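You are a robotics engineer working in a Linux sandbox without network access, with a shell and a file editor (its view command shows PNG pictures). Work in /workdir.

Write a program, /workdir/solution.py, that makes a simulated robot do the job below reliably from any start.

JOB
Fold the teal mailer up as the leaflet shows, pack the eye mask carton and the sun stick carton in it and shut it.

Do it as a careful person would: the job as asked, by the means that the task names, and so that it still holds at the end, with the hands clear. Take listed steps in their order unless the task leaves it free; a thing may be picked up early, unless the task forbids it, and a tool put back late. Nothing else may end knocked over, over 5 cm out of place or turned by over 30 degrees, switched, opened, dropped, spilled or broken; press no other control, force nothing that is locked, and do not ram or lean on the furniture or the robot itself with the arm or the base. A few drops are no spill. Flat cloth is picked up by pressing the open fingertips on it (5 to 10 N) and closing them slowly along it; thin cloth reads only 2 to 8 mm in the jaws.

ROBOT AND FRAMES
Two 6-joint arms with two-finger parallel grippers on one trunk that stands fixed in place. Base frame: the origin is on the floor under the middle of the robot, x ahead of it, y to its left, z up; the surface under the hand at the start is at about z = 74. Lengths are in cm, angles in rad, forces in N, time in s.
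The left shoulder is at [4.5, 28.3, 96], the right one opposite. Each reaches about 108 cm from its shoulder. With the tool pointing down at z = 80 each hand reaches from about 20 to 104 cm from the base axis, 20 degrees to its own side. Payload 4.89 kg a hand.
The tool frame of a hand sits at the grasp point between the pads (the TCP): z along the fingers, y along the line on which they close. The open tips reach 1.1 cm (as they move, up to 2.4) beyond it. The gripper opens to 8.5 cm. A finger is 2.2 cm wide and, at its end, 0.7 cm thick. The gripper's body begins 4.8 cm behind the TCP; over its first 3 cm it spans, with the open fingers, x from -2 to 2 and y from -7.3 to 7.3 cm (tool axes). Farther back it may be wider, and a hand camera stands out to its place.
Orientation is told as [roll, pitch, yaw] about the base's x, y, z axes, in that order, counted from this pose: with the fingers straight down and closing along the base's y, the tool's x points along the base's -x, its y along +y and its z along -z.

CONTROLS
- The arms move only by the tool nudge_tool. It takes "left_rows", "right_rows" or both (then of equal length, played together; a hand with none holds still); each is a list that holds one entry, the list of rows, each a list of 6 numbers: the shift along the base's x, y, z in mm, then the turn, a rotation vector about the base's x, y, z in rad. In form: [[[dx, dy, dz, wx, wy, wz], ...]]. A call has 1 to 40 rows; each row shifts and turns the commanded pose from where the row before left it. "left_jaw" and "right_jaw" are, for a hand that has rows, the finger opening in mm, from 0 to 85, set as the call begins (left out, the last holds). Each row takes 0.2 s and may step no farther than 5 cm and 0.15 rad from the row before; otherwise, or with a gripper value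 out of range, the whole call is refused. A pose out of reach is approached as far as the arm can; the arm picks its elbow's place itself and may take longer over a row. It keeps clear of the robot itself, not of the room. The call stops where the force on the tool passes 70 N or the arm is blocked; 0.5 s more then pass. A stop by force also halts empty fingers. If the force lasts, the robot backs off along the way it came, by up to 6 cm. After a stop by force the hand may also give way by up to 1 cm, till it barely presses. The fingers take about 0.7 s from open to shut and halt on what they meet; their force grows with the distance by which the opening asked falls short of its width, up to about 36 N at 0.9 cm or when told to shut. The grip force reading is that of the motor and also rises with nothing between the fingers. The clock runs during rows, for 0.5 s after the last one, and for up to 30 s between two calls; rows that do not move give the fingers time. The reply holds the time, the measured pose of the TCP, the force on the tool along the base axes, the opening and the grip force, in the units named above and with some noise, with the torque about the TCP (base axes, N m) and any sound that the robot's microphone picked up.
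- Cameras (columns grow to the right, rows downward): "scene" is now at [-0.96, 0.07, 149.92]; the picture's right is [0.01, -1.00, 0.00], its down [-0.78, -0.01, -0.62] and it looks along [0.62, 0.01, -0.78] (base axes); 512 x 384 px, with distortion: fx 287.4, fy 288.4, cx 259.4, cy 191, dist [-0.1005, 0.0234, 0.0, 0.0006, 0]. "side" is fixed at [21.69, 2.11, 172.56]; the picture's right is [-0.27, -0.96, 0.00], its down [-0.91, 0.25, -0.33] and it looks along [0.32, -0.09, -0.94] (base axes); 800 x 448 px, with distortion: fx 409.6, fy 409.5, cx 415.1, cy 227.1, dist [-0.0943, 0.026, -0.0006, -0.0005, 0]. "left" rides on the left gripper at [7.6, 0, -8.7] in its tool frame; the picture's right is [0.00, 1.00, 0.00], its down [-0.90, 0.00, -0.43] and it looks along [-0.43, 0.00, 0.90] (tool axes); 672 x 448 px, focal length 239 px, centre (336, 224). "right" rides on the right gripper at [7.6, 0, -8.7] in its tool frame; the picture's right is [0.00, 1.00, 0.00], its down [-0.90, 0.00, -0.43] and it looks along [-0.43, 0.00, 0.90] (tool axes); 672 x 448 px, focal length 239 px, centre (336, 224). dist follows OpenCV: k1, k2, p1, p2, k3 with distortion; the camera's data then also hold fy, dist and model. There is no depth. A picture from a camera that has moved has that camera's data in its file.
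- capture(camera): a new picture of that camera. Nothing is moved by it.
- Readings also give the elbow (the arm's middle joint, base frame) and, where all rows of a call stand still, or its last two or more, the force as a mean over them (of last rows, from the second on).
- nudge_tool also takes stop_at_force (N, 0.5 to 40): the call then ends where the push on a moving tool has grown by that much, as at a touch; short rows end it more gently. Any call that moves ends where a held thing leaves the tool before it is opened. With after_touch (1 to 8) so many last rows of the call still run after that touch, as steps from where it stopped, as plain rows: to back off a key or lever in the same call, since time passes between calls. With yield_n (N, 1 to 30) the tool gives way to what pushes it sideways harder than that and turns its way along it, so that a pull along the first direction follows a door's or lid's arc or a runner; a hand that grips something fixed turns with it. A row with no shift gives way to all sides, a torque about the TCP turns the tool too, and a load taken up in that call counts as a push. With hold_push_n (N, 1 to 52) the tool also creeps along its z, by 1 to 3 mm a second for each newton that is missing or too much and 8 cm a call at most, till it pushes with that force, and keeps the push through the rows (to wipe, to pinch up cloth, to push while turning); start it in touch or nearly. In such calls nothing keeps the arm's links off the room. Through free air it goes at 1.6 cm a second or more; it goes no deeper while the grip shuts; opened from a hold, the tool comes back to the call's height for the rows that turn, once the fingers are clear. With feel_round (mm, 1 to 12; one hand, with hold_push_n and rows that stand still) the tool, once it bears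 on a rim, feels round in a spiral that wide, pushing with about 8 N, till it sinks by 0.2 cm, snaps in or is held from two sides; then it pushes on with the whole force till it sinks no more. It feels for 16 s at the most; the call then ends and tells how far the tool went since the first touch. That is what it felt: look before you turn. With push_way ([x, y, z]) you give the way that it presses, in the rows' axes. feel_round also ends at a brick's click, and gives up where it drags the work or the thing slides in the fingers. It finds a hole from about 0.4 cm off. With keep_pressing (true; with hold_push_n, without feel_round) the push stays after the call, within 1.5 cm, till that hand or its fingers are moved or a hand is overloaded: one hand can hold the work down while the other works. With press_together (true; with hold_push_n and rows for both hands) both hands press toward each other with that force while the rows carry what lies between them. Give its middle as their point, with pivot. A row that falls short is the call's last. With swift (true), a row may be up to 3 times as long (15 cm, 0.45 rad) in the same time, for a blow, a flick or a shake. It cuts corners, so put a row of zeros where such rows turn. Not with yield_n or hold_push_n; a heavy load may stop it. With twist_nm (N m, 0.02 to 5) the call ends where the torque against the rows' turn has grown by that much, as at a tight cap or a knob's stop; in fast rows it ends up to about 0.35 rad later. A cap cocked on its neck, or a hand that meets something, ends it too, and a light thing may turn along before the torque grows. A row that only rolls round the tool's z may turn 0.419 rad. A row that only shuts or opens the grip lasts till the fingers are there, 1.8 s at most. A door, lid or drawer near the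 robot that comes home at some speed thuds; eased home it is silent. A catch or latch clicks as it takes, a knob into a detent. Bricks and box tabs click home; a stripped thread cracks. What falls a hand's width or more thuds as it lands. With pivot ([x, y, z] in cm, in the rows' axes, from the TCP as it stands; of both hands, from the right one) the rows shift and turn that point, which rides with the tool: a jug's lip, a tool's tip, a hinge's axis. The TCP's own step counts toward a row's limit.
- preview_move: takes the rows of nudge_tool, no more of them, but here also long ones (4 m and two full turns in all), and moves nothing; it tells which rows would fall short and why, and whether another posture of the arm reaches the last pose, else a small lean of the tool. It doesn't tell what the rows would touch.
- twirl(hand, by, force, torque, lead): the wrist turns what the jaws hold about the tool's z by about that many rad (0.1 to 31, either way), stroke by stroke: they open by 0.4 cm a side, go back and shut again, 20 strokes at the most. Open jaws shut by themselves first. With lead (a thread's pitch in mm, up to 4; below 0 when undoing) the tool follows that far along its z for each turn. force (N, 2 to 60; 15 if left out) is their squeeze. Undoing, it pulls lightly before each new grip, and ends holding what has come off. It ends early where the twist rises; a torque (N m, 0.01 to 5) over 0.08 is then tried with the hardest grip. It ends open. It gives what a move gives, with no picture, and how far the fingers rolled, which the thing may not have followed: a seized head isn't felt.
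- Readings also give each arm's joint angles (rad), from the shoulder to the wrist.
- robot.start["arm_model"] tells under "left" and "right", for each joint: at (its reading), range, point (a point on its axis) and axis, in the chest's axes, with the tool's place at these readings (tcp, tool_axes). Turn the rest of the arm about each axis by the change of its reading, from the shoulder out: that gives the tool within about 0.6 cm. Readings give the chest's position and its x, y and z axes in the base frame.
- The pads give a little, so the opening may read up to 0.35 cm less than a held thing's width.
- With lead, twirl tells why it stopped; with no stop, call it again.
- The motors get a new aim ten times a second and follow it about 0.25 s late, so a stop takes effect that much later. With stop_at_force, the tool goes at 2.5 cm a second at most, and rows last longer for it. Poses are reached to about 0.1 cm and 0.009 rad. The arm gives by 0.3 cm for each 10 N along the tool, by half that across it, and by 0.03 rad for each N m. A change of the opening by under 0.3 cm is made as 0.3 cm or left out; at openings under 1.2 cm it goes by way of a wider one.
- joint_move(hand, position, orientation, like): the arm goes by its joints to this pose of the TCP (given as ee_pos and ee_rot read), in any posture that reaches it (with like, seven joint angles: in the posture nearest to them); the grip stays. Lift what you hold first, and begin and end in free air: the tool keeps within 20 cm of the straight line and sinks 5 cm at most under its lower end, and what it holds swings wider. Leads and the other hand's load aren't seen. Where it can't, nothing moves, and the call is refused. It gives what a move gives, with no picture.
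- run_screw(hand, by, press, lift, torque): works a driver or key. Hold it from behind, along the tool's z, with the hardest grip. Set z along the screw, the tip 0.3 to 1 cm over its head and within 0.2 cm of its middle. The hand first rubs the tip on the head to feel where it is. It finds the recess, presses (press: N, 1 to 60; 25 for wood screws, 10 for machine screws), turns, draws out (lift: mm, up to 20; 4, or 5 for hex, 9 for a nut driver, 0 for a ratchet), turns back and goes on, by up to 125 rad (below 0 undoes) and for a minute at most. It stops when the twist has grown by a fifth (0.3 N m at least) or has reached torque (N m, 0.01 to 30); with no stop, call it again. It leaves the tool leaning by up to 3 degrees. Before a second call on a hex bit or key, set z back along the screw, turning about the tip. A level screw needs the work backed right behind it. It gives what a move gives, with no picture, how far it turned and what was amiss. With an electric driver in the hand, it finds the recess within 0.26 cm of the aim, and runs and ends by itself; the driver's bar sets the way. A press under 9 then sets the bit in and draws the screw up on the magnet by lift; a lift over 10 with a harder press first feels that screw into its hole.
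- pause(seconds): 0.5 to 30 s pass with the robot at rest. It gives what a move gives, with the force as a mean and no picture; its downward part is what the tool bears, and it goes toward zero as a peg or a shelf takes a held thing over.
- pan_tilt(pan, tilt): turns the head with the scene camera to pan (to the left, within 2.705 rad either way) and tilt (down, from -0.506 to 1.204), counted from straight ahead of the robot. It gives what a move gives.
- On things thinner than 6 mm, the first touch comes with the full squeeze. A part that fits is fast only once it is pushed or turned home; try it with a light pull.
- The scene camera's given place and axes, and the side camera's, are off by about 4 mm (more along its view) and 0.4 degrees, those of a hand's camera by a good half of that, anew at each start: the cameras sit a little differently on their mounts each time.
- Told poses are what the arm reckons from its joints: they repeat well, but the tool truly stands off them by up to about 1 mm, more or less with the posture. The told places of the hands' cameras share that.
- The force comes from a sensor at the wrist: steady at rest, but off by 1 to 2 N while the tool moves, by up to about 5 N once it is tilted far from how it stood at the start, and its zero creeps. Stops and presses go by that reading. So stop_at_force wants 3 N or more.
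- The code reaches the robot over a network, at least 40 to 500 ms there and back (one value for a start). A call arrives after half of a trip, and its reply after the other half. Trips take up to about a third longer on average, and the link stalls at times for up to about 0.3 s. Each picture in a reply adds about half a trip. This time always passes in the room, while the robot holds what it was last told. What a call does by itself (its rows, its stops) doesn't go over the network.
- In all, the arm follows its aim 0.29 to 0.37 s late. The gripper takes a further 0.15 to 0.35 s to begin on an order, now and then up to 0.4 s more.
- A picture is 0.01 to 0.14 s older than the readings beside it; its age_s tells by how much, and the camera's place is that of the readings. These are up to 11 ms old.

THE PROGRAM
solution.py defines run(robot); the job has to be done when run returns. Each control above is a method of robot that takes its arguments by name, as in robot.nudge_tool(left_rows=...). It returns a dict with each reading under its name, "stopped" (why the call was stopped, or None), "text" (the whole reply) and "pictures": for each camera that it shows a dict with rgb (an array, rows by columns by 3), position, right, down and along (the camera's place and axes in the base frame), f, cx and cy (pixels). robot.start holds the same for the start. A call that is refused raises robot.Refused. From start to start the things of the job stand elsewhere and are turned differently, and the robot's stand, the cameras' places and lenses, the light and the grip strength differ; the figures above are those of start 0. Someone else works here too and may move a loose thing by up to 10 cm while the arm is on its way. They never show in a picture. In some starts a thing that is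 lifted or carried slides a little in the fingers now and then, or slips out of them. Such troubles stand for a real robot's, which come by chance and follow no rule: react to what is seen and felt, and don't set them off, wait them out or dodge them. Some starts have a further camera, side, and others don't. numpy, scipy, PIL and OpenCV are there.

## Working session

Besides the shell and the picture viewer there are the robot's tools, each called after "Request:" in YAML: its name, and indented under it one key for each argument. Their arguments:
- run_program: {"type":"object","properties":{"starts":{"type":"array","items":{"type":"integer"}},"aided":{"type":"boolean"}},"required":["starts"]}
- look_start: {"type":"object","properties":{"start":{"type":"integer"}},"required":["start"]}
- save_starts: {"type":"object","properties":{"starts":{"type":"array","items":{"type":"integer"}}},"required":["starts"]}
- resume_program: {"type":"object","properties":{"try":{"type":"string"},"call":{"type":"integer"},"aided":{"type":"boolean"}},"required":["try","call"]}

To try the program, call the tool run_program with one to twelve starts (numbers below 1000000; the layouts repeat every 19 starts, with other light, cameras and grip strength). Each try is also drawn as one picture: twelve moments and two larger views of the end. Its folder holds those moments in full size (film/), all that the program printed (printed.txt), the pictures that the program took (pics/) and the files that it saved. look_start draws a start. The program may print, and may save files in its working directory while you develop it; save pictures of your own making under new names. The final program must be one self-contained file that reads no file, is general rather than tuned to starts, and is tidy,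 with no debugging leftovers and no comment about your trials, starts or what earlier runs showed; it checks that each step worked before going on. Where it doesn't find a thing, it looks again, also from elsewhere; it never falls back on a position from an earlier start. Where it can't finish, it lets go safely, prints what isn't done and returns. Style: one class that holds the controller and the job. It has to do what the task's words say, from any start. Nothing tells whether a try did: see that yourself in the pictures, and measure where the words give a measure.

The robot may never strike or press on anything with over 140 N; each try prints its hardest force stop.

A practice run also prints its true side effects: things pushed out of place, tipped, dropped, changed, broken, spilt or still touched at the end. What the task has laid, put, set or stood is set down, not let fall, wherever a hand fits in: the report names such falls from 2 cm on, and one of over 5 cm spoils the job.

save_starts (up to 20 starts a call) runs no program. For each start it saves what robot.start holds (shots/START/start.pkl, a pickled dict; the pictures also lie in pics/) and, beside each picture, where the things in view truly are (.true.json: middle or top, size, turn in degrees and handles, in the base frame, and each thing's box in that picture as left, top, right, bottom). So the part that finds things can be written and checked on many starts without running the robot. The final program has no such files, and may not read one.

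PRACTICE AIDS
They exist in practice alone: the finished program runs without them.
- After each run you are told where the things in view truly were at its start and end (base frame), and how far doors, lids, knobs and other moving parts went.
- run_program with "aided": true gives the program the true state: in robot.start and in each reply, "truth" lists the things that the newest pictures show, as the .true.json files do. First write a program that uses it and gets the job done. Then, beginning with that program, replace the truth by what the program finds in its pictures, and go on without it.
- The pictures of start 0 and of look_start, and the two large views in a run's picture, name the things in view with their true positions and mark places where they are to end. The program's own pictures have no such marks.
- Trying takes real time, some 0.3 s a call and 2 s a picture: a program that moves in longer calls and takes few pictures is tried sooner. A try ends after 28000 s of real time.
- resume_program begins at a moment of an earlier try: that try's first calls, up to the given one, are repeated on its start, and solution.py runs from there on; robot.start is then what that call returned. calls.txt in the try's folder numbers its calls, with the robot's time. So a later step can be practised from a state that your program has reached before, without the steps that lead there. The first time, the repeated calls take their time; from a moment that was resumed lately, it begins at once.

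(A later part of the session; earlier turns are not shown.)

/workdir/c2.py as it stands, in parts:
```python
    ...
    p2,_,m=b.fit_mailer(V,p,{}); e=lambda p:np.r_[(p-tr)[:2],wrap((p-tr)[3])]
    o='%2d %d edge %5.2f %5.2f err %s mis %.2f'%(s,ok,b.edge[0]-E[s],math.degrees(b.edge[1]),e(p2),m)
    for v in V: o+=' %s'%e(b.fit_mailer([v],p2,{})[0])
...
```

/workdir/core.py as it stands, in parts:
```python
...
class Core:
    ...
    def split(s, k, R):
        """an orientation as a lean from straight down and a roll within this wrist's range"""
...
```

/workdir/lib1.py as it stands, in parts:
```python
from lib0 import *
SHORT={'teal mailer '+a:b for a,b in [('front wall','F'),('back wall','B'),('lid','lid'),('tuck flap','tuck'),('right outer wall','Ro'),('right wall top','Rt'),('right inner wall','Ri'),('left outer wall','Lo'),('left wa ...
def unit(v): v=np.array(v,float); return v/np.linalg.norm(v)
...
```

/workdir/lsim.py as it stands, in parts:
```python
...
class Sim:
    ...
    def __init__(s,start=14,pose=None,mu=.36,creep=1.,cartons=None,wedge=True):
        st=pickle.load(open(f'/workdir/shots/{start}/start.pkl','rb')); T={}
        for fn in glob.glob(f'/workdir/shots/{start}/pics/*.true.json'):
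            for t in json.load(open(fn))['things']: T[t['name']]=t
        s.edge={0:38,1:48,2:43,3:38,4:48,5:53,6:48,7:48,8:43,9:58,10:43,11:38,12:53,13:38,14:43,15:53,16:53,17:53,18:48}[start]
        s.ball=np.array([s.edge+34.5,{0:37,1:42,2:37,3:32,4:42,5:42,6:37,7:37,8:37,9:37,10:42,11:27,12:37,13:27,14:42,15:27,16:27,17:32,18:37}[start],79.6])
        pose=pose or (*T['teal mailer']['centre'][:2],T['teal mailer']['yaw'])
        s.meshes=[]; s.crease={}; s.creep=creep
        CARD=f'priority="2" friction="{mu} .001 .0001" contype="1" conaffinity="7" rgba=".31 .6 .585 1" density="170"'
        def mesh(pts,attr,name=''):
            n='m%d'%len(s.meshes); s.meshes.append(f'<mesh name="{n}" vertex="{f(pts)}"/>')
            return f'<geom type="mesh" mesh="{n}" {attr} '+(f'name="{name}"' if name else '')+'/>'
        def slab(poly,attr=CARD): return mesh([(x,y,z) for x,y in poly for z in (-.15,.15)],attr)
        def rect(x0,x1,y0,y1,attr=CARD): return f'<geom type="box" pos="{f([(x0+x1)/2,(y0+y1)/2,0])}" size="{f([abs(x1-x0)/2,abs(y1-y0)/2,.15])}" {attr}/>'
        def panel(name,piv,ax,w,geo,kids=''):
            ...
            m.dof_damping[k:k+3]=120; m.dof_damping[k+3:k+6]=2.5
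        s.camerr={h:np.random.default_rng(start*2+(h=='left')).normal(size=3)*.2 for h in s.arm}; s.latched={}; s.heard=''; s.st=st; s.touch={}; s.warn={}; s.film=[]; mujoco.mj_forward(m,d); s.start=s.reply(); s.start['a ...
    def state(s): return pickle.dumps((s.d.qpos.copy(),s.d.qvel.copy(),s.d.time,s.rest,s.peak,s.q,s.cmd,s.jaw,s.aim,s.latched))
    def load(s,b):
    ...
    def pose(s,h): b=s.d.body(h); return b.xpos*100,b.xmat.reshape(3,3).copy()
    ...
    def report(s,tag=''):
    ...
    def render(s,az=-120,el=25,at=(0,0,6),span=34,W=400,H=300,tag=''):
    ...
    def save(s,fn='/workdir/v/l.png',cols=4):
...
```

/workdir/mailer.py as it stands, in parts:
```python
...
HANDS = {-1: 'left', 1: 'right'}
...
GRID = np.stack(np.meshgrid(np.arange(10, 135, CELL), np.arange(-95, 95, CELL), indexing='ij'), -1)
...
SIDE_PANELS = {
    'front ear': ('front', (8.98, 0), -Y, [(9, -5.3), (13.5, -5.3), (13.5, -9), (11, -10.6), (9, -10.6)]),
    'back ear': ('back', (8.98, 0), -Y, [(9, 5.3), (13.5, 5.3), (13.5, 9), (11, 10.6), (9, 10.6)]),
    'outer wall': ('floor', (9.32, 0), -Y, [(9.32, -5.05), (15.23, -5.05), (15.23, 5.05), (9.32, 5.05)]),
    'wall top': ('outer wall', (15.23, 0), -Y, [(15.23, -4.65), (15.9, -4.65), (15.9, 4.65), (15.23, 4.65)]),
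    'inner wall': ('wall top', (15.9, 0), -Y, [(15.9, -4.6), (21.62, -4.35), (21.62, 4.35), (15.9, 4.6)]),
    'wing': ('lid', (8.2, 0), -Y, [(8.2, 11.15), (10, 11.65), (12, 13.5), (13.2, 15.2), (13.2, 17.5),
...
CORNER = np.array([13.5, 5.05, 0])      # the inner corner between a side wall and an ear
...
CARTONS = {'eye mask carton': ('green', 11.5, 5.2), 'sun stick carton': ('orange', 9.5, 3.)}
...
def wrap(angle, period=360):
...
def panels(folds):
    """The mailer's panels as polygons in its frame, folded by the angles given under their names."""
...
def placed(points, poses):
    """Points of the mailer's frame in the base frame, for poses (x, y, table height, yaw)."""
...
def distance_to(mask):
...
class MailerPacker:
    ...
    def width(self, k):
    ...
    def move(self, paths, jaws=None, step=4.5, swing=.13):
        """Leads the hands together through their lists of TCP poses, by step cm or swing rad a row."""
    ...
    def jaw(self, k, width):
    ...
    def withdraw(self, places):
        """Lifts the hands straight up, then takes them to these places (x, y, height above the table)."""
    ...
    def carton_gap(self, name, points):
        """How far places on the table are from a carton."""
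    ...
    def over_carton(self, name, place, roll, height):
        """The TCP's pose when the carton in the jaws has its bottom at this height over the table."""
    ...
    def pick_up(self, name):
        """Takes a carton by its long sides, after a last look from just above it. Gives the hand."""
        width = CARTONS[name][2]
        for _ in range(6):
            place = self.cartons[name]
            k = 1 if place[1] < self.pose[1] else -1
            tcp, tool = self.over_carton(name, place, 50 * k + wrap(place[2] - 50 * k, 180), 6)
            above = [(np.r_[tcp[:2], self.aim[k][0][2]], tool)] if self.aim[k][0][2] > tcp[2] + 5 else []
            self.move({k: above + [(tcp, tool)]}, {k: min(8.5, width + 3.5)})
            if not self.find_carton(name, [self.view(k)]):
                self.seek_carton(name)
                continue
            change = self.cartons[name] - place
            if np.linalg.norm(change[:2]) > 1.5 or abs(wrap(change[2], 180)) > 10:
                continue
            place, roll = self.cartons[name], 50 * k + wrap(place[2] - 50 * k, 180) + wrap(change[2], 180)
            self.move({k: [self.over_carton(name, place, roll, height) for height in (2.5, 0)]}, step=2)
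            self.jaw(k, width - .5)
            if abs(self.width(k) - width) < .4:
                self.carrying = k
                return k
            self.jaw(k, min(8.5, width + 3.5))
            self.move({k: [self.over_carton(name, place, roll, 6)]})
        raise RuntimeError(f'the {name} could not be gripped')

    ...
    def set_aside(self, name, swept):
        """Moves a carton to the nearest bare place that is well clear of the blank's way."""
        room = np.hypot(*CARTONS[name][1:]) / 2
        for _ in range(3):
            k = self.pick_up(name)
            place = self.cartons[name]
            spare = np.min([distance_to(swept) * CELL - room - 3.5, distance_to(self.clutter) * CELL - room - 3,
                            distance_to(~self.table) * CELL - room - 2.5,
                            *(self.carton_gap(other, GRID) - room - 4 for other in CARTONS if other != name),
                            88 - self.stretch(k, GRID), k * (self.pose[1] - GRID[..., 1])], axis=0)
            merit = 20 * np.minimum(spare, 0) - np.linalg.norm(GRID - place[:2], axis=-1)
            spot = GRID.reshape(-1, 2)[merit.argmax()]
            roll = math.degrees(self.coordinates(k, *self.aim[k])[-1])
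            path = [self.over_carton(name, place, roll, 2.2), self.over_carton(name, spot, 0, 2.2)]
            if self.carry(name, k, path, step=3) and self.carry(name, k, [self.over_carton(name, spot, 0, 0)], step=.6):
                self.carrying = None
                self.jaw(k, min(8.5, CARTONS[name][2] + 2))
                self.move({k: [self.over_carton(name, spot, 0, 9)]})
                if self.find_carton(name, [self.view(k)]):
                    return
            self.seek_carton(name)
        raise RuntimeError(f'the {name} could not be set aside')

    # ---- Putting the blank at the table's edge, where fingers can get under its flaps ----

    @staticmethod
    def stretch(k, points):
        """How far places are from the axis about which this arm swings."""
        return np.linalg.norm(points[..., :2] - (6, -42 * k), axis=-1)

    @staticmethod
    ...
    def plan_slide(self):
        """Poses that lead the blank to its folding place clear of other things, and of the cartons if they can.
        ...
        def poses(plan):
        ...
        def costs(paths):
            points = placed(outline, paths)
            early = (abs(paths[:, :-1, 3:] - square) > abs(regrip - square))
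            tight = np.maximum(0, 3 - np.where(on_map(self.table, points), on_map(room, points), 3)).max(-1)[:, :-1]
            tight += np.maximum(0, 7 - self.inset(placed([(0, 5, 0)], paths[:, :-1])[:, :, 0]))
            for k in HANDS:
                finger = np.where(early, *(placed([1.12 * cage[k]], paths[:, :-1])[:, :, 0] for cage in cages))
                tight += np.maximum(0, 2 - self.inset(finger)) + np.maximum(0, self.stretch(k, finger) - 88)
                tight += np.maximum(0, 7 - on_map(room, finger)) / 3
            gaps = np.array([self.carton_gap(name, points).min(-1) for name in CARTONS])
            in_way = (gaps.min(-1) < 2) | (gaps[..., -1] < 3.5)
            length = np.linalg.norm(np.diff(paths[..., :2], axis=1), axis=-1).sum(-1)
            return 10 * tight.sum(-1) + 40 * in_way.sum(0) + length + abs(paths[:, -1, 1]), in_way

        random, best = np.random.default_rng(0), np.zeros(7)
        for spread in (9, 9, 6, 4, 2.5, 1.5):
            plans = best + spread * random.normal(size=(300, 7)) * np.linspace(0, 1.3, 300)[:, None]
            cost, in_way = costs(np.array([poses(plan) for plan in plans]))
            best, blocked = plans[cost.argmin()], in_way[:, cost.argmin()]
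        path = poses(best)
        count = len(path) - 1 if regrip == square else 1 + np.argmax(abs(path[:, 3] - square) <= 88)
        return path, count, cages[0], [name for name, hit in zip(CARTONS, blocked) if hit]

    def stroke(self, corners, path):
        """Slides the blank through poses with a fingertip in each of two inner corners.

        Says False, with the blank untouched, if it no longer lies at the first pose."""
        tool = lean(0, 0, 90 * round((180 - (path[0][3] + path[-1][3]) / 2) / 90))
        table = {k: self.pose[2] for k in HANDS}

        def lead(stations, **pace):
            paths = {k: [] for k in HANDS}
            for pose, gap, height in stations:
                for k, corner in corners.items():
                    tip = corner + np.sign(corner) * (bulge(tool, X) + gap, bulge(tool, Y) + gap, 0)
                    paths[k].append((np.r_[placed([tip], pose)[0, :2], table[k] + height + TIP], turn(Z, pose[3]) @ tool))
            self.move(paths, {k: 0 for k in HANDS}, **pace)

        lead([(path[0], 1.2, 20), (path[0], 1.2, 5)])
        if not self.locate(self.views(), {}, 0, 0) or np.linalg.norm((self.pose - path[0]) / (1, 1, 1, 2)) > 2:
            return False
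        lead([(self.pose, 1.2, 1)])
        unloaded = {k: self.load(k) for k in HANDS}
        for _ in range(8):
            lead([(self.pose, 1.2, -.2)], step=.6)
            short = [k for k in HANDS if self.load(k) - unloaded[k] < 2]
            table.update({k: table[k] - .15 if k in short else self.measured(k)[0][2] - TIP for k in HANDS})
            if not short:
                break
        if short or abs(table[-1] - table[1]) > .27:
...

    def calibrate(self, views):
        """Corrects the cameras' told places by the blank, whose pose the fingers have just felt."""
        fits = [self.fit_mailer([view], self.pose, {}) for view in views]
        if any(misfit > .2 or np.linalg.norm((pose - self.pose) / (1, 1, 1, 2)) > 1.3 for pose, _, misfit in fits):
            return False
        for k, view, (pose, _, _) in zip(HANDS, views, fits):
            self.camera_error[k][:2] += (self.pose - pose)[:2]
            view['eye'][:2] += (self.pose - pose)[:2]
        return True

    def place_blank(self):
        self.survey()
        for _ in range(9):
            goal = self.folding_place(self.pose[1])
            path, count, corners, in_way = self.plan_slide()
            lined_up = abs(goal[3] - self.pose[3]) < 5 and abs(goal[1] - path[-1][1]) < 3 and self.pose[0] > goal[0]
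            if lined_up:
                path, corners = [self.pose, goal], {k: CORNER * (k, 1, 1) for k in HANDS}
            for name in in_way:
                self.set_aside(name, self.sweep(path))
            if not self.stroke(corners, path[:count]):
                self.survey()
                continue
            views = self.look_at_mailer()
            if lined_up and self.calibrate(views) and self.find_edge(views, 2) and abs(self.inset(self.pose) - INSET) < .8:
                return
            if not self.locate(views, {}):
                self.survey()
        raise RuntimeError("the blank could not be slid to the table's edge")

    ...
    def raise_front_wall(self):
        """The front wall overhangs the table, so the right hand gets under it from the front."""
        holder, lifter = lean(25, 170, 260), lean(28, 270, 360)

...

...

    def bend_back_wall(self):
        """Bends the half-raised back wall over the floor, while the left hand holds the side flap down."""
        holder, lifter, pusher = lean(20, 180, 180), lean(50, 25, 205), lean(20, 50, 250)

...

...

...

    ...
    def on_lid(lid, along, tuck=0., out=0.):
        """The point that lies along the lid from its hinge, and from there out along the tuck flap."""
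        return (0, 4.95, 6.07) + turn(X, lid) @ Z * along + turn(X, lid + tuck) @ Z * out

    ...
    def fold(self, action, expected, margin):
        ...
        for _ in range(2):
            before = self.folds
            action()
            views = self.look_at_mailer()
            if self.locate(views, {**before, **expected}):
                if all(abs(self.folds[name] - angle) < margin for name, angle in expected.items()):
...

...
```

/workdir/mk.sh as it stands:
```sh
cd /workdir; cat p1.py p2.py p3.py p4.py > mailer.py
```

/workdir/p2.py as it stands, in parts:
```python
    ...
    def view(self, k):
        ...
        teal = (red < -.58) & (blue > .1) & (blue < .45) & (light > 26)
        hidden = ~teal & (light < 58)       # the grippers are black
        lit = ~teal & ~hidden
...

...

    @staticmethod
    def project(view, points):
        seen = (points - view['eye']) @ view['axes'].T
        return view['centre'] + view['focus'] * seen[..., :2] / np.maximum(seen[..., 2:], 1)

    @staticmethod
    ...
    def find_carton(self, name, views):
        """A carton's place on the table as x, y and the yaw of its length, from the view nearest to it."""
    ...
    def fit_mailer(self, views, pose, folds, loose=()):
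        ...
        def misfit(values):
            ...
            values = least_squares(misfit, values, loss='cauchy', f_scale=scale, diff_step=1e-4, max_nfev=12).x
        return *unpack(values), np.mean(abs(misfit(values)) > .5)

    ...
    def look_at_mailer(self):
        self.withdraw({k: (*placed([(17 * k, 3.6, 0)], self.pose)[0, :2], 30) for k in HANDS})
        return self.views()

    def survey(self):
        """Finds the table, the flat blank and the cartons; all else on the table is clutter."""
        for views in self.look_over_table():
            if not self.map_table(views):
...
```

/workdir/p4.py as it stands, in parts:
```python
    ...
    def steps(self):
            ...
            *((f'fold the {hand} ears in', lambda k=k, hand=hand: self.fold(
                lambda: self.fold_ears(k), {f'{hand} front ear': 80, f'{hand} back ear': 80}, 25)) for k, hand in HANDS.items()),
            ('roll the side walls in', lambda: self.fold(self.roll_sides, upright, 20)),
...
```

View /workdir/v/m.png

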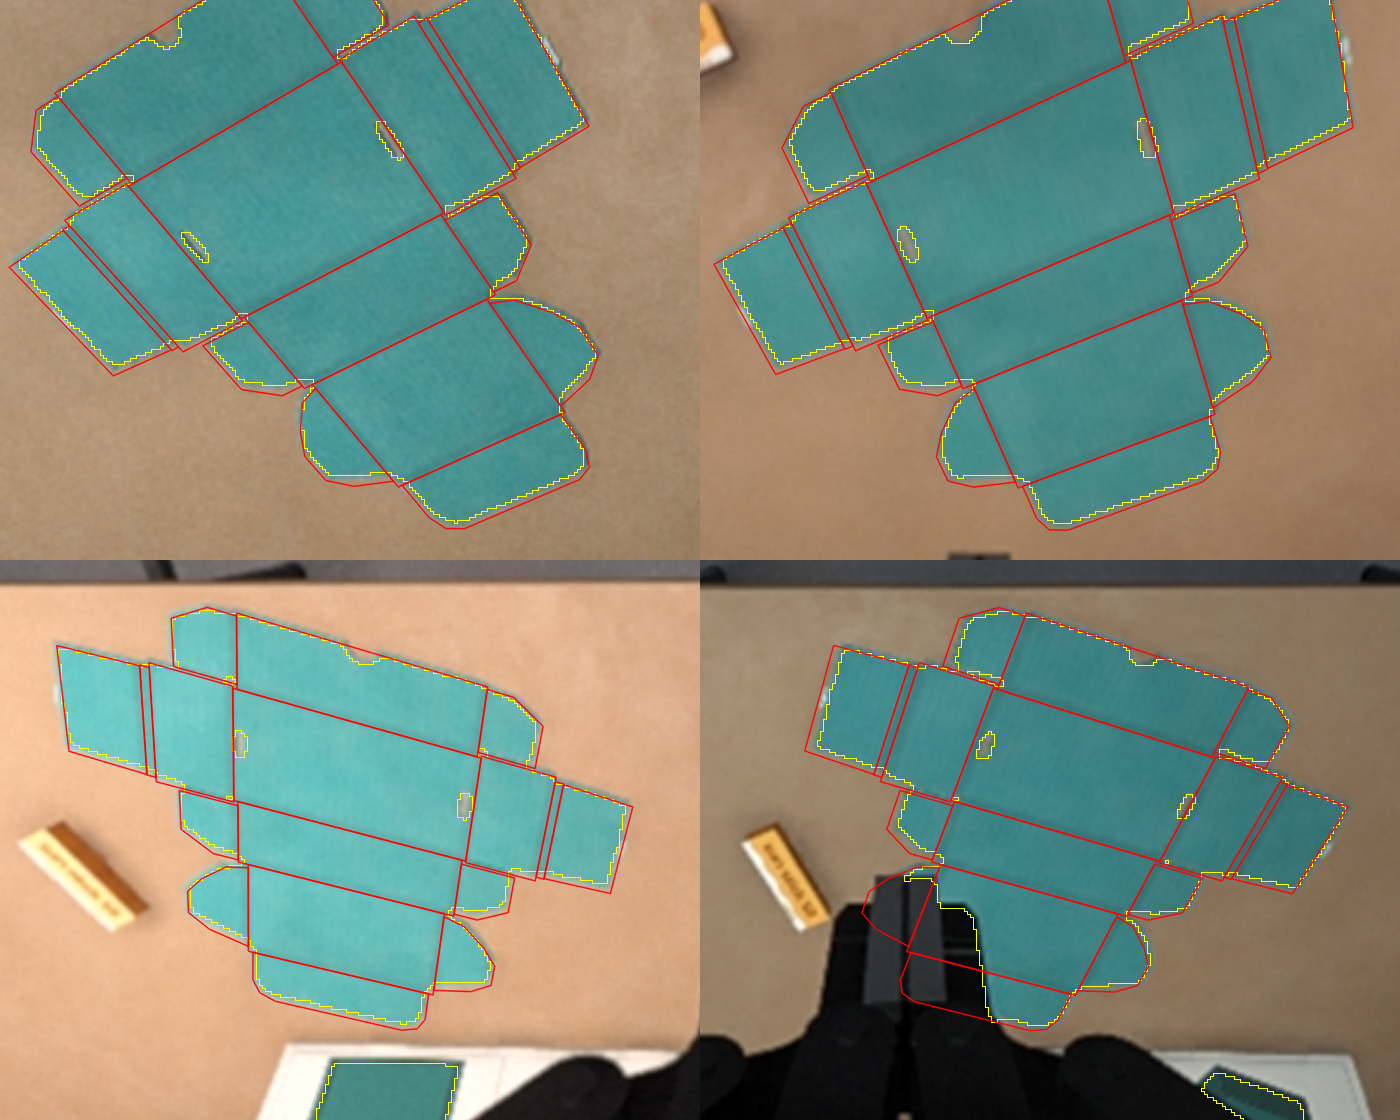

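```bash
cd /workdir && python - <<'E'
s=open('p2.py').read()
s=s.replace("""        hidden = ~teal & (light < 58)""","""        teal |= (red < -.34) & (blue > .07) & (light > 26) & (distance_to(teal) < 2.5)       # its blurred border
        hidden = ~teal & (light < 58)""")
open('p2.py','w').write(s)
E
sh mk.sh; timeout 550 python c2.py
```

```text
 3 1 edge  0.24  0.03 err [ 0.13  0.05 -0.39] mis 0.10 [0.34 0.25 0.14] [ 0.11 -0.09 -0.55] e [0.2 0.1 0. ] s [-0.3 -0.2 -0.4] 1.3s
 9 1 edge -0.19 -0.21 err [0.16 0.15 0.36] mis 0.11 [0.04 0.27 0.33] [ 0.23 -0.2   0.02] e [-0.   0.3  0.3] s [0.4 0.1 0.6] 0.9s
16 1 edge -0.44  0.13 err [-0.51 -0.18 -0.13] mis 0.12 [-0.67 -0.22 -0.18] [-0.09 -0.25 -0.24] e [-0.3 -0.3 -0.2] s [-0.1 -0.1  0.4] 1.0s
 0 0 edge  2.50  0.00 err [ 0.1  -0.04  0.13] mis 0.10 [ 0.22 -0.25  0.04] [-0.11  0.25  0.4 ] e [ 0.1 -0.  -0.2] s [-0.1 -0.4  0.3] 0.9s
 1 1 edge -0.47  0.15 err [-0.17 -0.14  0.14] mis 0.03 [-0.26 -0.07  0.19] [-0.14 -0.17  0.16] e [ 0.1 -0.2 -0.5] s [-0.  -0.2  0.7] 1.0s
 2 1 edge -0.09  0.00 err [-0.15 -0.37  0.15] mis 0.06 [-0.3  -0.14 -0.1 ] [-0.13 -0.57  0.14] e [-0.4 -0.1 -0.4] s [ 0.2 -0.5  0.7] 0.9s
 3 1 edge  0.24 -0.01 err [ 0.21 -0.   -0.08] mis 0.05 [0.27 0.1  0.06] [ 0.2  -0.17 -0.43] e [ 0.1 -0.2  0.4] s [ 0.  -0.1 -0.9] 1.1s
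 4 1 edge -0.24  0.25 err [-0.25 -0.38 -0.21] mis 0.31 [-0.24 -0.46 -0.2 ] [-0.37  0.32 -0.12] e [-0.2 -0.3  0.3] s [-0.4  0.1  0.1] 1.0s
 5 1 edge -0.22 -0.32 err [ 0.05 -0.17  0.14] mis 0.04 [ 0.04 -0.32  0.25] [-0.01  0.04  0.61] e [0.2 0.  0.1] s [ 0.2 -0.1  0.2] 1.0s
 6 1 edge  0.10 -0.27 err [-0.02 -0.01  0.15] mis 0.06 [-0.01  0.02  0.19] [-0.17 -0.05 -0.12] e [ 0.2 -0.1 -0.2] s [ 0.1  0.3 -0.7] 0.9s
 7 1 edge  0.04 -0.22 err [ 0.08 -0.33  0.08] mis 0.06 [-0.03 -0.59  0.17] [ 0.25 -0.03  0.06] e [ 0.1 -0.2  0. ] s [ 0.4 -0.   0.2] 1.0s
 8 1 edge  0.01 -0.05 err [-0.16  0.   -0.18] mis 0.01 [-0.06 -0.12 -0.1 ] [-0.19  0.09 -0.25] e [-0.  -0.1 -0.4] s [ 0.2  0.2 -0.3] 1.1s
 9 1 edge  0.04 -0.31 err [0.16 0.11 0.18] mis 0.09 [0.11 0.19 0.35] [ 0.19 -0.16  0.02] e [-0.2  0.4  0.3] s [ 0.4 -0.   0.1] 1.0s
10 1 edge -0.16  0.18 err [ 0.01 -0.15 -0.29] mis 0.19 [ 0.07 -0.66  0.12] [-0.04 -0.1  -0.23] e [0.3 0.1 0.1] s [-0.1 -0.3 -0.5] 1.2s
11 1 edge -0.04 -0.21 err [-0.09  0.09  0.11] mis 0.09 [-0.03  0.06  0.15] [-0.49  0.27  0.06] e [-0.   0.4  0.4] s [-0.7 -0.1  0. ] 1.1s
12 1 edge -0.05  0.55 err [-0.04 -0.04  0.35] mis 0.05 [-0.11  0.24  0.22] [-0.01 -0.14  0.15] e [ 0.1  0.1 -0.1] s [0.5 0.  5.6] 1.0s
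13 1 edge  0.02 -0.05 err [-0.06 -0.26  0.13] mis 0.16 [-0.08 -0.18  0.12] [ 0.06 -0.67 -0.18] e [-0.3  0.1  0. ] s [ 0.1 -0.3 -0.2] 0.9s
14 1 edge -0.25  0.07 err [-0.26 -0.07  0.02] mis 0.01 [-0.23  0.09  0.04] [-0.27 -0.14 -0.09] e [-0.4  0.4 -0.3] s [-0.2 -0.2  0.3] 1.1s
15 1 edge  0.13  0.45 err [-0.25  0.13 -0.1 ] mis 0.04 [-0.04  0.09 -0.32] [-0.29  0.1  -0.03] e [ 0.3 -0.2 -0.1] s [-0.1  0.3  0.2] 0.9s
16 1 edge -0.52 -0.15 err [-0.26 -0.21 -0.16] mis 0.04 [-0.54 -0.14 -0.24] [ 0.04 -0.2  -0.43] e [-0.2 -0.1 -0.3] s [ 0.1 -0.  -0.2] 1.0s
17 1 edge -0.05 -0.50 err [0.16 0.18 0.18] mis 0.18 [-0.04 -0.53  0.01] [0.2  0.35 0.35] e [ 0.2 -0.3 -0.2] s [ 0.6  0.5 -0.2] 0.9s
18 1 edge -0.24  0.03 err [-0.15 -0.34 -0.01] mis 0.12 [-0.36 -0.08  0.01] [ 0.06 -0.53 -0.33] e [-0.1  0.2  0. ] s [ 0.3 -0.2 -0.7] 1.1s
```

```bash
cd /workdir && python - <<'E'
s=open('p2.py').read()
s=s.replace("np.mean(abs(misfit(values)) > .5)","np.mean(abs(misfit(values)) > .7)")
s=s.replace("""        self.withdraw({k: (*placed([(17 * k, 3.6, 0)], self.pose)[0, :2], 30) for k in HANDS})
        return self.views()
""","""        self.withdraw({k: (*placed([(17 * k, 3.6, 0)], self.pose)[0, :2], 30) for k in HANDS})
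        views = self.views()
        for name in CARTONS:
            self.find_carton(name, views)
        return views
""")
open('p2.py','w').write(s)
s=open('p3.py').read()
s=s.replace("""            self.move({k: [self.over_carton(name, place, roll, height) for height in (2.5, 0)]}, step=2)
            self.jaw(k, width - .5)
            if abs(self.width(k) - width) < .4:
                self.carrying = k
                return k
""","""            unloaded = self.load(k)
            self.move({k: [self.over_carton(name, place, roll, height) for height in (2.5, .7)]}, step=2)
            if self.load(k) - unloaded < 4:
                self.move({k: [self.over_carton(name, place, roll, 0)]})
                self.jaw(k, width - .5)
                if abs(self.width(k) - width) < .4:
                    self.carrying = k
                    return k
""")
s=s.replace("""        raise RuntimeError(f'the {name} could not be set aside')
""","""        raise RuntimeError(f'the {name} could not be set aside')

    def make_room(self, path):
        \"\"\"Sets aside any carton that lies in the mailer's way or close to its last pose.\"\"\"
        swept, last = self.sweep(path), self.sweep(path[-1:])
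        for name in CARTONS:
            if self.carton_gap(name, GRID[swept]).min() < 1.2 or self.carton_gap(name, GRID[last]).min() < 2.7:
                self.set_aside(name, swept)
""")
s=s.replace("""    @staticmethod
    def sweep(poses):
        \"\"\"The part of the table map that the flat blank covers in these poses.\"\"\"
        covered = np.zeros(GRID.shape[:2], np.uint8)
        for polygon in panels({}):""","""    def sweep(self, poses):
        \"\"\"The part of the table map that the mailer covers in these poses.\"\"\"
        covered = np.zeros(GRID.shape[:2], np.uint8)
        for polygon in panels(self.folds):""")
s=s.replace("""abs(paths[:, -1, 1]), in_way
""","""abs(paths[:, -1, 1])
""").replace("""            cost, in_way = costs(np.array([poses(plan) for plan in plans]))
            best, blocked = plans[cost.argmin()], in_way[:, cost.argmin()]
""","""            best = plans[costs(np.array([poses(plan) for plan in plans])).argmin()]
""").replace("return path, count, cages[0], [name for name, hit in zip(CARTONS, blocked) if hit]","return path, count, cages[0]")
s=s.replace("path, count, corners, in_way = self.plan_slide()","path, count, corners = self.plan_slide()")
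s=s.replace("""                path, corners = [self.pose, goal], {k: CORNER * (k, 1, 1) for k in HANDS}
            for name in in_way:
                self.set_aside(name, self.sweep(path))
""","""                path, corners = np.linspace(self.pose, goal, count), {k: CORNER * (k, 1, 1) for k in HANDS}
            self.make_room(path)
""")
s=s.replace("""        if not self.locate(self.views(), {}, 0, 0) or np.linalg.norm((self.pose - path[0]) / (1, 1, 1, 2)) > 2:
            return False
""","""        views, cartons = self.views(), dict(self.cartons)
        if not self.locate(views, {}, 0, 0) or np.linalg.norm((self.pose - path[0]) / (1, 1, 1, 2)) > 2 or any(
                self.find_carton(name, views) and math.dist(self.cartons[name][:2], cartons[name][:2]) > 2.5 for name in CARTONS):
            return False
""")
s=s.replace("Says False, with the blank untouched, if it no longer lies at the first pose.","Says False, with the blank untouched, if it or a carton no longer lies where it was seen.")
open('p3.py','w').write(s)
s=open('p4.py').read()
s=s.replace("""            before = self.folds
            action()""","""            before = self.folds
            if 'left outer wall' not in before:
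                self.make_room([self.pose])
            action()""")
open('p4.py','w').write(s)
E
sh mk.sh
cat > dev.py <<'E'
"""Debug subclass: logs estimates against the truth, saves views and state."""
import pickle, time, sys, os
from mailer import *
import mailer
from lib1 import SHORT
np.set_printoptions(precision=2,suppress=True,linewidth=220)
NAME={'teal mailer '+a:b for a,b in [('front wall','front'),('back wall','back'),('lid','lid'),('tuck flap','tuck')]}
for h in('left','right'):
    NAME.update({f'teal mailer {h} {a}':f'{h} {b}' for a,b in [('outer wall',)*2,('wall top',)*2,('inner wall',)*2,('front ear',)*2,('back ear',)*2,('lid wing','wing')]})
AB={v:SHORT[k] for k,v in NAME.items()}
class Spy:
    def __init__(s,r): s.r=r; s.start=r.start; s.Refused=r.Refused; s.T={}; s.n=0; s.pics=[]; s.fmax={'left':0,'right':0}; s.note(r.start)
    def note(s,x):
        for t in x.get('truth',[]) or []: s.T[t['name']]=t
        for h in s.fmax:
            if h+'_force' in x: s.fmax[h]=max(s.fmax[h],np.linalg.norm(x[h+'_force']))
        if x.get('stopped'): print('   call',s.n,'STOP',x['stopped'][:110])
        for l in x.get('text','').split('\n'):
            if any(w in l for w in('heard','reach','short','clear of')): print('   call',s.n,l[:150])
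        return x
    def __getattr__(s,n):
        def f(**k):
            s.n+=1; x=s.note(getattr(s.r,n)(**k))
            if n=='capture': s.pics.append((k['camera'],x['pictures'][k['camera']]))
            return x
        return f
class Dev(MailerPacker):
    quiet=False
    def __init__(s,r): s.raw=r; super().__init__(Spy(r)); s.looks=0
    def truth(s):
        T=s.robot.T; m=T.get('teal mailer')
        return (np.r_[m['centre'][:2],74,m['yaw']],{v:T[k]['now'] for k,v in NAME.items() if k in T}) if m else (None,{})
    def log(s,*a): print('[%d t%.0f]'%(s.robot.n,s.reading['clock']),*a)
    def state(s): return {k:v for k,v in s.__dict__.items() if k not in('robot','raw','reading')}
    def locate(s,views,folds,*a):
        before=s.pose.copy(); ok=super().locate(views,folds,*a); p,A=s.truth(); s.looks+=1
        if not s.quiet: pickle.dump(dict(pics=s.robot.pics[-2:],before=before,asked=folds,pose=s.pose,folds=s.folds,truth=(p,A),T=s.robot.T,err=s.camera_error,wood=s.wood,call=s.robot.n),open('look%02d.pkl'%s.looks,'wb'))
        e='' if p is None else 'err %.2f %.2f %.1f'%(*(s.pose-p)[:2],wrap((s.pose-p)[3]))
        s.log('locate',int(ok),'mis %.2f'%s.mis,'(%.1f %.1f %.2f %.1f)'%tuple(s.pose),e,' '.join('%s=%.0f'%(AB[k],v)+('/%.0f'%A[k] if k in A else '') for k,v in s.folds.items() if not k.endswith(('wall','top'))))
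        return ok
    def fit_mailer(s,*a):
        r=super().fit_mailer(*a); s.mis=r[2]; return r
    def calibrate(s,views):
        ok=super().calibrate(views); p,_=s.truth(); s.log('calibrate',ok,s.camera_error[-1],s.camera_error[1],'pose',s.pose,'' if p is None else s.pose-p); return ok
    def find_edge(s,*a):
        ok=super().find_edge(*a); s.log('edge',ok,'%.2f %.2f'%(s.edge[0],math.degrees(s.edge[1]))); return ok
    def stroke(s,c,path):
        ok=super().stroke(c,path); s.log('stroke',ok,path[0],'->',path[-1]); return ok
    def pick_up(s,name):
        k=super().pick_up(name); s.log('picked',name,k,s.cartons[name],'w',s.width(k)); return k
    def set_aside(s,name,sw):
        super().set_aside(name,sw); s.log('aside',name,s.cartons[name])
    def is_packed(s,name,views):
        ok=super().is_packed(name,views); s.log('packed',name,ok,s.robot.T.get(name,{}).get('centre')); return ok
    def steps(s):
        def wrapit(i,name,f):
            def g():
                try: f()
                finally:
                    s.log('== %d'%i,name,'Fmax %.0f %.0f'%tuple(s.robot.fmax.values())); s.robot.fmax={'left':0,'right':0}
                    if hasattr(s.raw,'report'): s.raw.report()
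                if not s.quiet: pickle.dump((s.state(),s.raw.state() if hasattr(s.raw,'report') else None),open('state%d.pkl'%i,'wb'))
            return name,g
        return [wrapit(i,*x) for i,x in enumerate(super().steps())][s.first:s.last]
    first=0; last=99
def run(robot,state=None,first=0,last=99):
    b=Dev(robot); b.first=first; b.last=last
    if state: b.__dict__.update(pickle.load(open(state,'rb'))[0]); b.first=first; b.last=last
    b.run(); return b
E
cat > lrun.py <<'E'
import sys,os,time,pickle; sys.path.insert(0,'/workdir')
import lsim,dev
s=int(sys.argv[1]); first=int(sys.argv[2]) if len(sys.argv)>2 else 0; last=int(sys.argv[3]) if len(sys.argv)>3 else 99
os.makedirs(f'/workdir/l/{s}',exist_ok=True); os.chdir(f'/workdir/l/{s}'); t=time.time(); r=lsim.Sim(s); st=None
if first: st='state%d.pkl'%(first-1); r.load(pickle.load(open(st,'rb'))[1])
dev.run(r,st,first,last); print('real %.0f s'%(time.time()-t)); r.render(); r.render(-60,50); r.save(f'/workdir/v/l{s}.png',2)
E
(timeout 560 python lrun.py 14 > v/l14.txt 2>&1 &); timeout 560 python lrun.py 3 > v/l3.txt 2>&1; sleep 5; cut -c1-330 v/l14.txt v/l3.txt
```

```text
[3 t2] edge True 37.69 0.15
[3 t2] locate 1 mis 0.01 (53.2 -20.9 74.00 -67.0) err -0.05 0.12 -0.0 
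[6 t5] locate 1 mis 0.09 (53.2 -20.9 74.00 -67.3) err -0.10 0.09 -0.3 
[11 t17] stroke True [ 53.25 -20.88  74.   -67.05] -> [ 46.19   0.    74.   -90.15]
[14 t19] locate 1 mis 0.08 (46.2 -0.4 73.99 -90.3) err -0.00 0.10 -0.1 
[17 t21] locate 1 mis 0.13 (46.3 -0.4 73.99 -90.4) err 0.01 0.10 -0.2 
[22 t33] stroke True [ 46.24  -0.43  73.99 -90.25] -> [ 39.19  -0.43  73.99 -90.15]
[25 t35] calibrate True [-0.    0.05  0.  ] [ 0.22 -0.24  0.  ] pose [ 39.43  -0.43  73.99 -90.15] [ 0.    0.09 -0.01 -0.05]
[25 t35] edge True 37.86 -0.04
[25 t35] == 0 put the blank at the table's edge Fmax 5 5
##  t35 (39.4 -0.5 74.2) -90.1/0  | l.apad~table:22.2 l.bpad~table:18.0 r.apad~table:28.6 r.bpad~table:24.3 RFe~r.apad:0.7 Lo~l.apad:0.2 Lo~l.bpad:0.3 Ro~r.bpad:0.2 Ro~r.apad:0.2 | 
[34 t54] locate 1 mis 0.02 (39.4 -0.4 73.99 -89.9) err -0.04 0.09 0.2 B=34/32
[34 t54] == 1 raise the back wall Fmax 32 2
##  t54 (39.4 -0.5 74.2) -90.1/0 B=32 | base~l.apad:5.1 base~l.bpad:17.7 r.aknuck~tuck:0.4 r.bknuck~tuck:2.3 | 
[50 t101] locate 1 mis 0.01 (39.1 -0.4 73.99 -90.9) err -0.04 0.11 0.1 B=85/85 F=83/85
[50 t101] == 2 crease the front and back walls Fmax 32 10
##  t101 (39.1 -0.5 74.2) -91.0/0 F=85 B=85 | base~l.apad:10.4 base~l.bpad:7.5 F~r.bknuck:6.7 F~r.bpad:5.1 F~r.apad:0.6 Li~l.apad:7.5 Li~l.bpad:7.1 r.bknuck~tuck:1.5 r.bpad~tuck:1.0 lid~r.bpad:5.6 | !right bar -0.36
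[65 t132] locate 1 mis 0.02 (39.1 -0.3 73.99 -90.8) err 0.02 0.15 0.2 B=75/75 F=73/76 LFe=52/89 LBe=65/88
[80 t164] locate 1 mis 0.02 (39.1 -0.4 73.99 -90.9) err -0.01 0.12 0.1 B=73/74 F=73/76 LFe=53/91 LBe=77/90
[80 t164] == 3 fold the left ears in Fmax 2 32
##  t164 (39.1 -0.5 74.2) -91.0/0 LFe=91 F=76 LBe=90 B=74 | base~r.bpad:20.9 base~r.apad:15.2 LBe~l.bknuck:0.7 Rw~r.bcoupler:0.1 LBe~l.bpad:2.7 LFe~l.bknuck:0.6 LFe~l.bpad:3.1 | !left joint2 0.04
Stopped: the fold does not look as it should. Not done: fold the left ears in; fold the right ears in; roll the side walls in; fold the wings and the tuck flap; pack the eye mask carton; pack the sun stick carton; shut the lid
real 46 s
```

```bash
cd /workdir && cut -c1-330 v/l14.txt | tail -12; sed -i "s/f'{hand} back ear': 80}, 25))/f'{hand} back ear': 80}, 45))/" p4.py; sh mk.sh; (timeout 560 python lrun.py 14 3 > v/l14.txt 2>&1 &); timeout 560 python lrun.py 3 3 > v/l3.txt 2>&1; sleep 25; cut -c1-430 v/l14.txt v/l3.txt
```

```text
[15 t131] locate 1 mis 0.00 (44.5 0.8 73.99 -90.7) err 0.02 -0.08 0.0 B=74/75 F=74/77 LFe=83/90 LBe=88/90
[15 t131] == 3 fold the left ears in Fmax 2 32
##  t131 (44.5 0.9 74.2) -90.7/0 LFe=90 F=77 LBe=90 B=75 | base~r.apad:15.2 base~r.bpad:20.8 LBe~l.bknuck:0.8 Rw~r.bcoupler:0.2 LBe~l.bpad:3.1 LFe~l.bknuck:0.3 LFe~l.bpad:3.0 | 
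[30 t162] locate 1 mis 0.00 (44.5 0.8 73.99 -90.7) err 0.01 -0.08 0.0 B=74/75 F=74/77 LFe=82/90 LBe=88/89 RFe=80/89 RBe=85/88
[30 t162] == 4 fold the right ears in Fmax 32 2
##  t162 (44.5 0.9 74.2) -90.7/0 RFe=89 LFe=90 F=77 RBe=88 LBe=89 B=75 | base~l.apad:20.8 base~l.bpad:15.2 RBe~r.aknuck:0.6 Lw~l.acoupler:0.3 RBe~r.apad:2.7 RFe~r.aknuck:0.5 RFe~r.apad:3.1 | 
   call 44 heard: click
   call 65 heard: click
[77 t236] locate 1 mis 0.00 (51.9 0.6 73.99 -90.4) err -0.07 -0.09 0.2 B=85/86 F=85/86 LFe=80/89 LBe=79/89 RFe=80/89 RBe=78/89
[77 t236] == 5 roll the side walls in Fmax 16 16
##  t236 (52.0 0.7 74.2) -90.6/0 RFe=89 LFe=89 F=86 RBe=89 LBe=89 B=86 Ri=99 Rt=81 Ro=90 Li=99 Lt=81 Lo=90 | LFe~l.apad:8.2 LFe~l.bpad:12.4 LBe~l.apad:13.0 LBe~l.bpad:16.1 Ri~r.apad:33.3 Ri~r.bpad:0.7 Ri~r.aknuck:1.8 Ri~r.bknuck:0.7 Ro~r.bpad:19.1 Rt~r.apad:8.3 Rt~r.bpad:8.3 l.bknuck~table:39.3 Li~l.apad:0.5 Li~l.bpad:9.7 Li~l.bknuck:2.5 Lo~l.apad:7.0 Lt~l.apad:8.4 Lt~l.bpad:8.4 | 
[110 t315] locate 1 mis 0.00 (51.2 0.5 73.99 -90.4) err -0.07 -0.10 0.0 B=80/85 F=85/85 LFe=76/89 LBe=78/89 RFe=79/89 RBe=78/89 lid=-21/-28 tuck=54/55 Lw=98/102 Rw=99/103
[110 t315] == 6 fold the wings and the tuck flap Fmax 4 4
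##  t315 (51.3 0.6 74.2) -90.4/0 RFe=89 LFe=89 F=85 tuck=55 Rw=103 Lw=102 lid=-28 RBe=89 LBe=89 B=85 Ri=99 Rt=81 Ro=90 Li=99 Lt=81 Lo=90 | Ro~r.bpad:19.5 Ri~r.apad:31.0 Lw~l.apad:7.9 l.blink~lid:6.8 l.bpad~lid:3.6 Lo~l.apad:17.7 Li~l.bpad:32.2 Rw~r.bpad:4.0 Lw~l.box:3.1 lid~r.alink:3.2 lid~r.apad:2.4 r.bpad~tuck:28.8 r.apad~tuck:14.2 | 
[115 t322] picked eye mask carton -1 [55.91 37.6  99.99] w 5.19
[122 t335] locate 1 mis 0.00 (50.8 0.5 73.99 -91.0) err -0.07 -0.15 -0.0 B=80/85 F=85/85 LFe=77/90 LBe=75/90 RFe=78/89 RBe=79/89 lid=-21/-29 tuck=52/54 Lw=98/102 Rw=100/102
[122 t335] packed eye mask carton True [np.float64(50.89), np.float64(1.01), np.float64(75.2)]
[122 t335] == 7 pack the eye mask carton Fmax 4 0
##  t335 (50.9 0.7 74.2) -91.0/0 RFe=89 LFe=90 F=85 tuck=54 Rw=102 Lw=102 lid=-29 RBe=89 LBe=90 B=85 Ri=99 Rt=81 Ro=90 Li=99 Lt=81 Lo=90 | eye mask carton~l.apad:8.4 eye mask carton~l.bpad:7.6 F~l.bknuck:9.9 l.aknuck~lid:7.5 B~l.aknuck:2.2 | 
[127 t340] picked sun stick carton 1 [ 50.82 -29.63 179.99] w 2.99
[134 t355] locate 1 mis 0.00 (50.9 0.6 73.99 -90.9) err -0.05 -0.09 0.1 B=80/85 F=84/85 LFe=78/89 LBe=76/89 RFe=77/89 RBe=77/89 lid=-21/-29 tuck=50/54 Lw=98/101 Rw=99/102
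[134 t355] packed sun stick carton True [np.float64(50.54), np.float64(0.16), np.float64(77.0)]
[134 t355] == 8 pack the sun stick carton Fmax 0 1
##  t355 (50.9 0.7 74.2) -91.0/0 RFe=89 LFe=89 F=85 tuck=54 Rw=102 Lw=101 lid=-29 RBe=89 LBe=89 B=85 Ri=99 Rt=81 Ro=90 Li=99 Lt=81 Lo=90 | r.bpad~sun stick carton:7.6 r.apad~sun stick carton:6.7 | 
[152 t394] locate 1 mis 0.00 (50.9 0.5 73.99 -91.0) err -0.03 -0.10 -0.1 B=86/88 F=84/85 LFe=79/89 LBe=79/89 RFe=79/89 RBe=78/89 lid=83/95 tuck=88/84 Lw=98/100 Rw=99/101
[152 t394] == 9 shut the lid Fmax 22 19
##  t394 (50.9 0.6 74.2) -90.9/0 RFe=89 LFe=89 F=85 tuck=84 Rw=101 Lw=100 lid=95 RBe=89 LBe=89 B=88 Ri=99 Rt=81 Ro=90 Li=99 Lt=81 Lo=90 | Lt~l.apad:7.3 Lt~l.bpad:4.2 r.aknuck~tuck:0.3 lid~r.aknuck:1.0 lid~r.apad:2.1 r.apad~tuck:2.1 lid~r.bpad:9.5 | 
The mailer is folded, packed and shut.
real 140 s
t64(75.2)]
[171 t335] == 7 pack the eye mask carton Fmax 4 0
##  t335 (50.9 0.6 74.2) -90.8/0 RFe=89 LFe=90 F=85 tuck=54 Rw=102 Lw=102 lid=-29 RBe=89 LBe=90 B=85 Ri=99 Rt=81 Ro=90 Li=99 Lt=81 Lo=90 | eye mask carton~l.apad:19.7 eye mask carton~l.bpad:16.5 F~l.bknuck:9.8 l.aknuck~lid:7.4 B~l.aknuck:2.1 | 
[176 t340] picked sun stick carton 1 [ 50.79 -29.63   0.  ] w 2.99
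[183 t354] locate 1 mis 0.00 (50.8 0.5 73.99 -90.8) err -0.14 -0.10 0.0 B=79/85 F=85/85 LFe=79/89 LBe=75/89 RFe=78/89 RBe=75/89 lid=-20/-29 tuck=51/54 Lw=98/101 Rw=98/102
[183 t354] packed sun stick carton True [np.float64(50.57), np.float64(0.14), np.float64(77.0)]
[183 t354] == 8 pack the sun stick carton Fmax 0 1
##  t354 (50.9 0.6 74.2) -90.8/0 RFe=89 LFe=89 F=85 tuck=54 Rw=102 Lw=101 lid=-29 RBe=89 LBe=89 B=85 Ri=99 Rt=81 Ro=90 Li=99 Lt=81 Lo=90 | r.apad~sun stick carton:7.7 r.bpad~sun stick carton:7.2 | 
[201 t394] locate 1 mis 0.00 (50.9 0.4 73.99 -90.7) err -0.01 -0.11 0.1 B=87/89 F=84/85 LFe=79/89 LBe=79/89 RFe=79/89 RBe=78/89 lid=81/94 tuck=88/85 Lw=98/100 Rw=98/101
[219 t433] locate 1 mis 0.00 (50.9 0.6 73.99 -90.8) err -0.07 0.03 -0.0 B=86/89 F=85/85 LFe=81/89 LBe=81/89 RFe=77/89 RBe=76/89 lid=91/94 tuck=88/85 Lw=98/100 Rw=98/100
[219 t433] == 9 shut the lid Fmax 22 19
##  t433 (50.9 0.5 74.2) -90.8/0 RFe=89 LFe=89 F=85 tuck=85 Rw=100 Lw=100 lid=94 RBe=89 LBe=89 B=89 Ri=99 Rt=81 Ro=90 Li=99 Lt=81 Lo=90 | Lt~l.apad:7.5 Lt~l.bpad:4.3 r.aknuck~tuck:0.3 lid~r.aknuck:1.0 lid~r.apad:2.1 r.apad~tuck:2.1 lid~r.bpad:9.8 | 
The mailer is folded, packed and shut.
real 184 s
[15 t132] locate 1 mis 0.02 (39.1 -0.3 73.99 -90.8) err 0.02 0.15 0.2 B=75/75 F=73/76 LFe=52/89 LBe=65/88
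[15 t132] == 3 fold the left ears in Fmax 2 32
##  t132 (39.1 -0.5 74.2) -91.0/0 LFe=89 F=76 LBe=88 B=75 | base~r.apad:15.2 base~r.bpad:20.8 LBe~l.bknuck:1.0 Rw~r.bcoupler:0.1 LBe~l.bpad:3.1 LFe~l.bknuck:0.6 LFe~l.bpad:3.1 | !left joint2 0.04
[30 t164] locate 1 mis 0.02 (39.1 -0.4 73.99 -90.9) err -0.05 0.09 0.1 B=74/75 F=75/77 LFe=50/89 LBe=62/87 RFe=80/90 RBe=86/90
[30 t164] == 4 fold the right ears in Fmax 32 2
##  t164 (39.1 -0.5 74.2) -91.0/0 RFe=90 LFe=89 F=77 RBe=90 LBe=87 B=75 | base~l.apad:20.8 base~l.bpad:15.2 RBe~r.aknuck:0.9 Lw~l.acoupler:0.3 RBe~r.apad:2.8 RFe~r.aknuck:0.5 RFe~r.apad:3.0 | !right joint2 0.01
   call 44 heard: click
   call 65 heard: click
[77 t237] locate 1 mis 0.02 (46.6 -0.4 73.99 -90.7) err -0.05 0.14 0.1 B=86/86 F=85/86 LFe=89/89 LBe=81/89 RFe=83/89 RBe=79/89
[77 t237] == 5 roll the side walls in Fmax 16 16
##  t237 (46.6 -0.5 74.2) -90.8/0 RFe=89 LFe=89 F=86 RBe=89 LBe=89 B=86 Ri=99 Rt=81 Ro=90 Li=99 Lt=81 Lo=90 | LFe~l.apad:8.3 LFe~l.bpad:9.5 LBe~l.apad:13.0 LBe~l.bpad:13.2 Ri~r.apad:30.0 Ri~r.bpad:0.8 Ri~r.aknuck:1.7 Ri~r.bknuck:0.7 Ro~r.bpad:19.5 Rt~r.apad:8.3 Rt~r.bpad:8.3 Li~l.apad:0.5 Li~l.bpad:9.8 Li~l.bknuck:2.2 Lo~l.apad:7.1 Lt~l.apad:8.4 Lt~l.bpad:8.4 | !right joint2 0.10
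[110 t316] locate 1 mis 0.00 (45.8 -0.2 73.99 -90.5) err -0.04 0.13 0.2 B=82/85 F=84/85 LFe=80/89 LBe=79/89 RFe=81/89 RBe=79/89 lid=-24/-28 tuck=53/55 Lw=94/102 Rw=99/103
[110 t316] == 6 fold the wings and the tuck flap Fmax 4 4
##  t316 (45.9 -0.4 74.2) -90.7/0 RFe=89 LFe=89 F=85 tuck=55 Rw=103 Lw=102 lid=-28 RBe=89 LBe=89 B=85 Ri=99 Rt=81 Ro=90 Li=99 Lt=81 Lo=90 | Ro~r.bpad:19.0 Ri~r.apad:30.4 Lw~l.apad:6.9 l.blink~lid:6.4 l.bpad~lid:3.1 Lo~l.apad:17.6 Li~l.bpad:33.0 Rw~r.bpad:4.7 Lw~l.box:3.3 lid~r.alink:3.1 lid~r.apad:2.1 r.bpad~tuck:30.0 r.apad~tuck:15.9 | 
[115 t322] picked eye mask carton -1 [ 51.64  33.35 172.02] w 5.19
[122 t336] locate 1 mis 0.01 (45.5 -0.2 73.99 -90.4) err -0.03 0.12 0.1 B=81/85 F=84/85 LFe=80/89 LBe=77/89 RFe=82/90 RBe=80/90 lid=-23/-29 tuck=52/54 Lw=94/102 Rw=98/102
[122 t336] packed eye mask carton True [np.float64(45.55), np.float64(0.1), np.float64(75.2)]
[122 t336] == 7 pack the eye mask carton Fmax 3 0
##  t336 (45.5 -0.4 74.2) -90.5/0 RFe=90 LFe=89 F=85 tuck=54 Rw=102 Lw=102 lid=-29 RBe=90 LBe=89 B=85 Ri=99 Rt=81 Ro=90 Li=99 Lt=81 Lo=90 | eye mask carton~l.apad:7.5 eye mask carton~l.bpad:8.3 F~l.bknuck:2.6 l.aknuck~lid:5.0 | 
[127 t344] picked sun stick carton 1 [ 45.6  -44.31 111.01] w 2.99
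[134 t358] locate 1 mis 0.02 (45.5 -0.2 73.99 -90.4) err -0.03 0.14 0.1 B=82/85 F=84/85 LFe=79/89 LBe=78/89 RFe=80/89 RBe=80/89 lid=-25/-29 tuck=52/54 Lw=94/101 Rw=97/102
[134 t358] packed sun stick carton True [np.float64(45.21), np.float64(-0.21), np.float64(77.0)]
[134 t358] == 8 pack the sun stick carton Fmax 0 1
##  t358 (45.5 -0.4 74.2) -90.5/0 RFe=89 LFe=89 F=85 tuck=54 Rw=102 Lw=101 lid=-29 RBe=89 LBe=89 B=85 Ri=99 Rt=81 Ro=90 Li=99 Lt=81 Lo=90 | r.apad~sun stick carton:20.7 r.bpad~sun stick carton:16.4 | 
[152 t397] locate 1 mis 0.00 (45.5 -0.2 73.99 -90.5) err -0.03 0.21 -0.0 B=85/88 F=84/85 LFe=81/89 LBe=81/89 RFe=80/89 RBe=80/89 lid=91/95 tuck=88/83 Lw=94/100 Rw=97/101
[152 t397] == 9 shut the lid Fmax 21 19
##  t397 (45.5 -0.4 74.2) -90.5/0 RFe=89 LFe=89 F=85 tuck=83 Rw=101 Lw=100 lid=95 RBe=89 LBe=89 B=88 Ri=99 Rt=81 Ro=90 Li=99 Lt=81 Lo=90 | Lt~l.apad:7.2 Lt~l.bpad:4.0 r.aknuck~tuck:0.5 lid~r.aknuck:1.8 lid~r.apad:2.1 r.apad~tuck:4.2 lid~r.bpad:9.5 | 
The mailer is folded, packed and shut.
real 135 s
```

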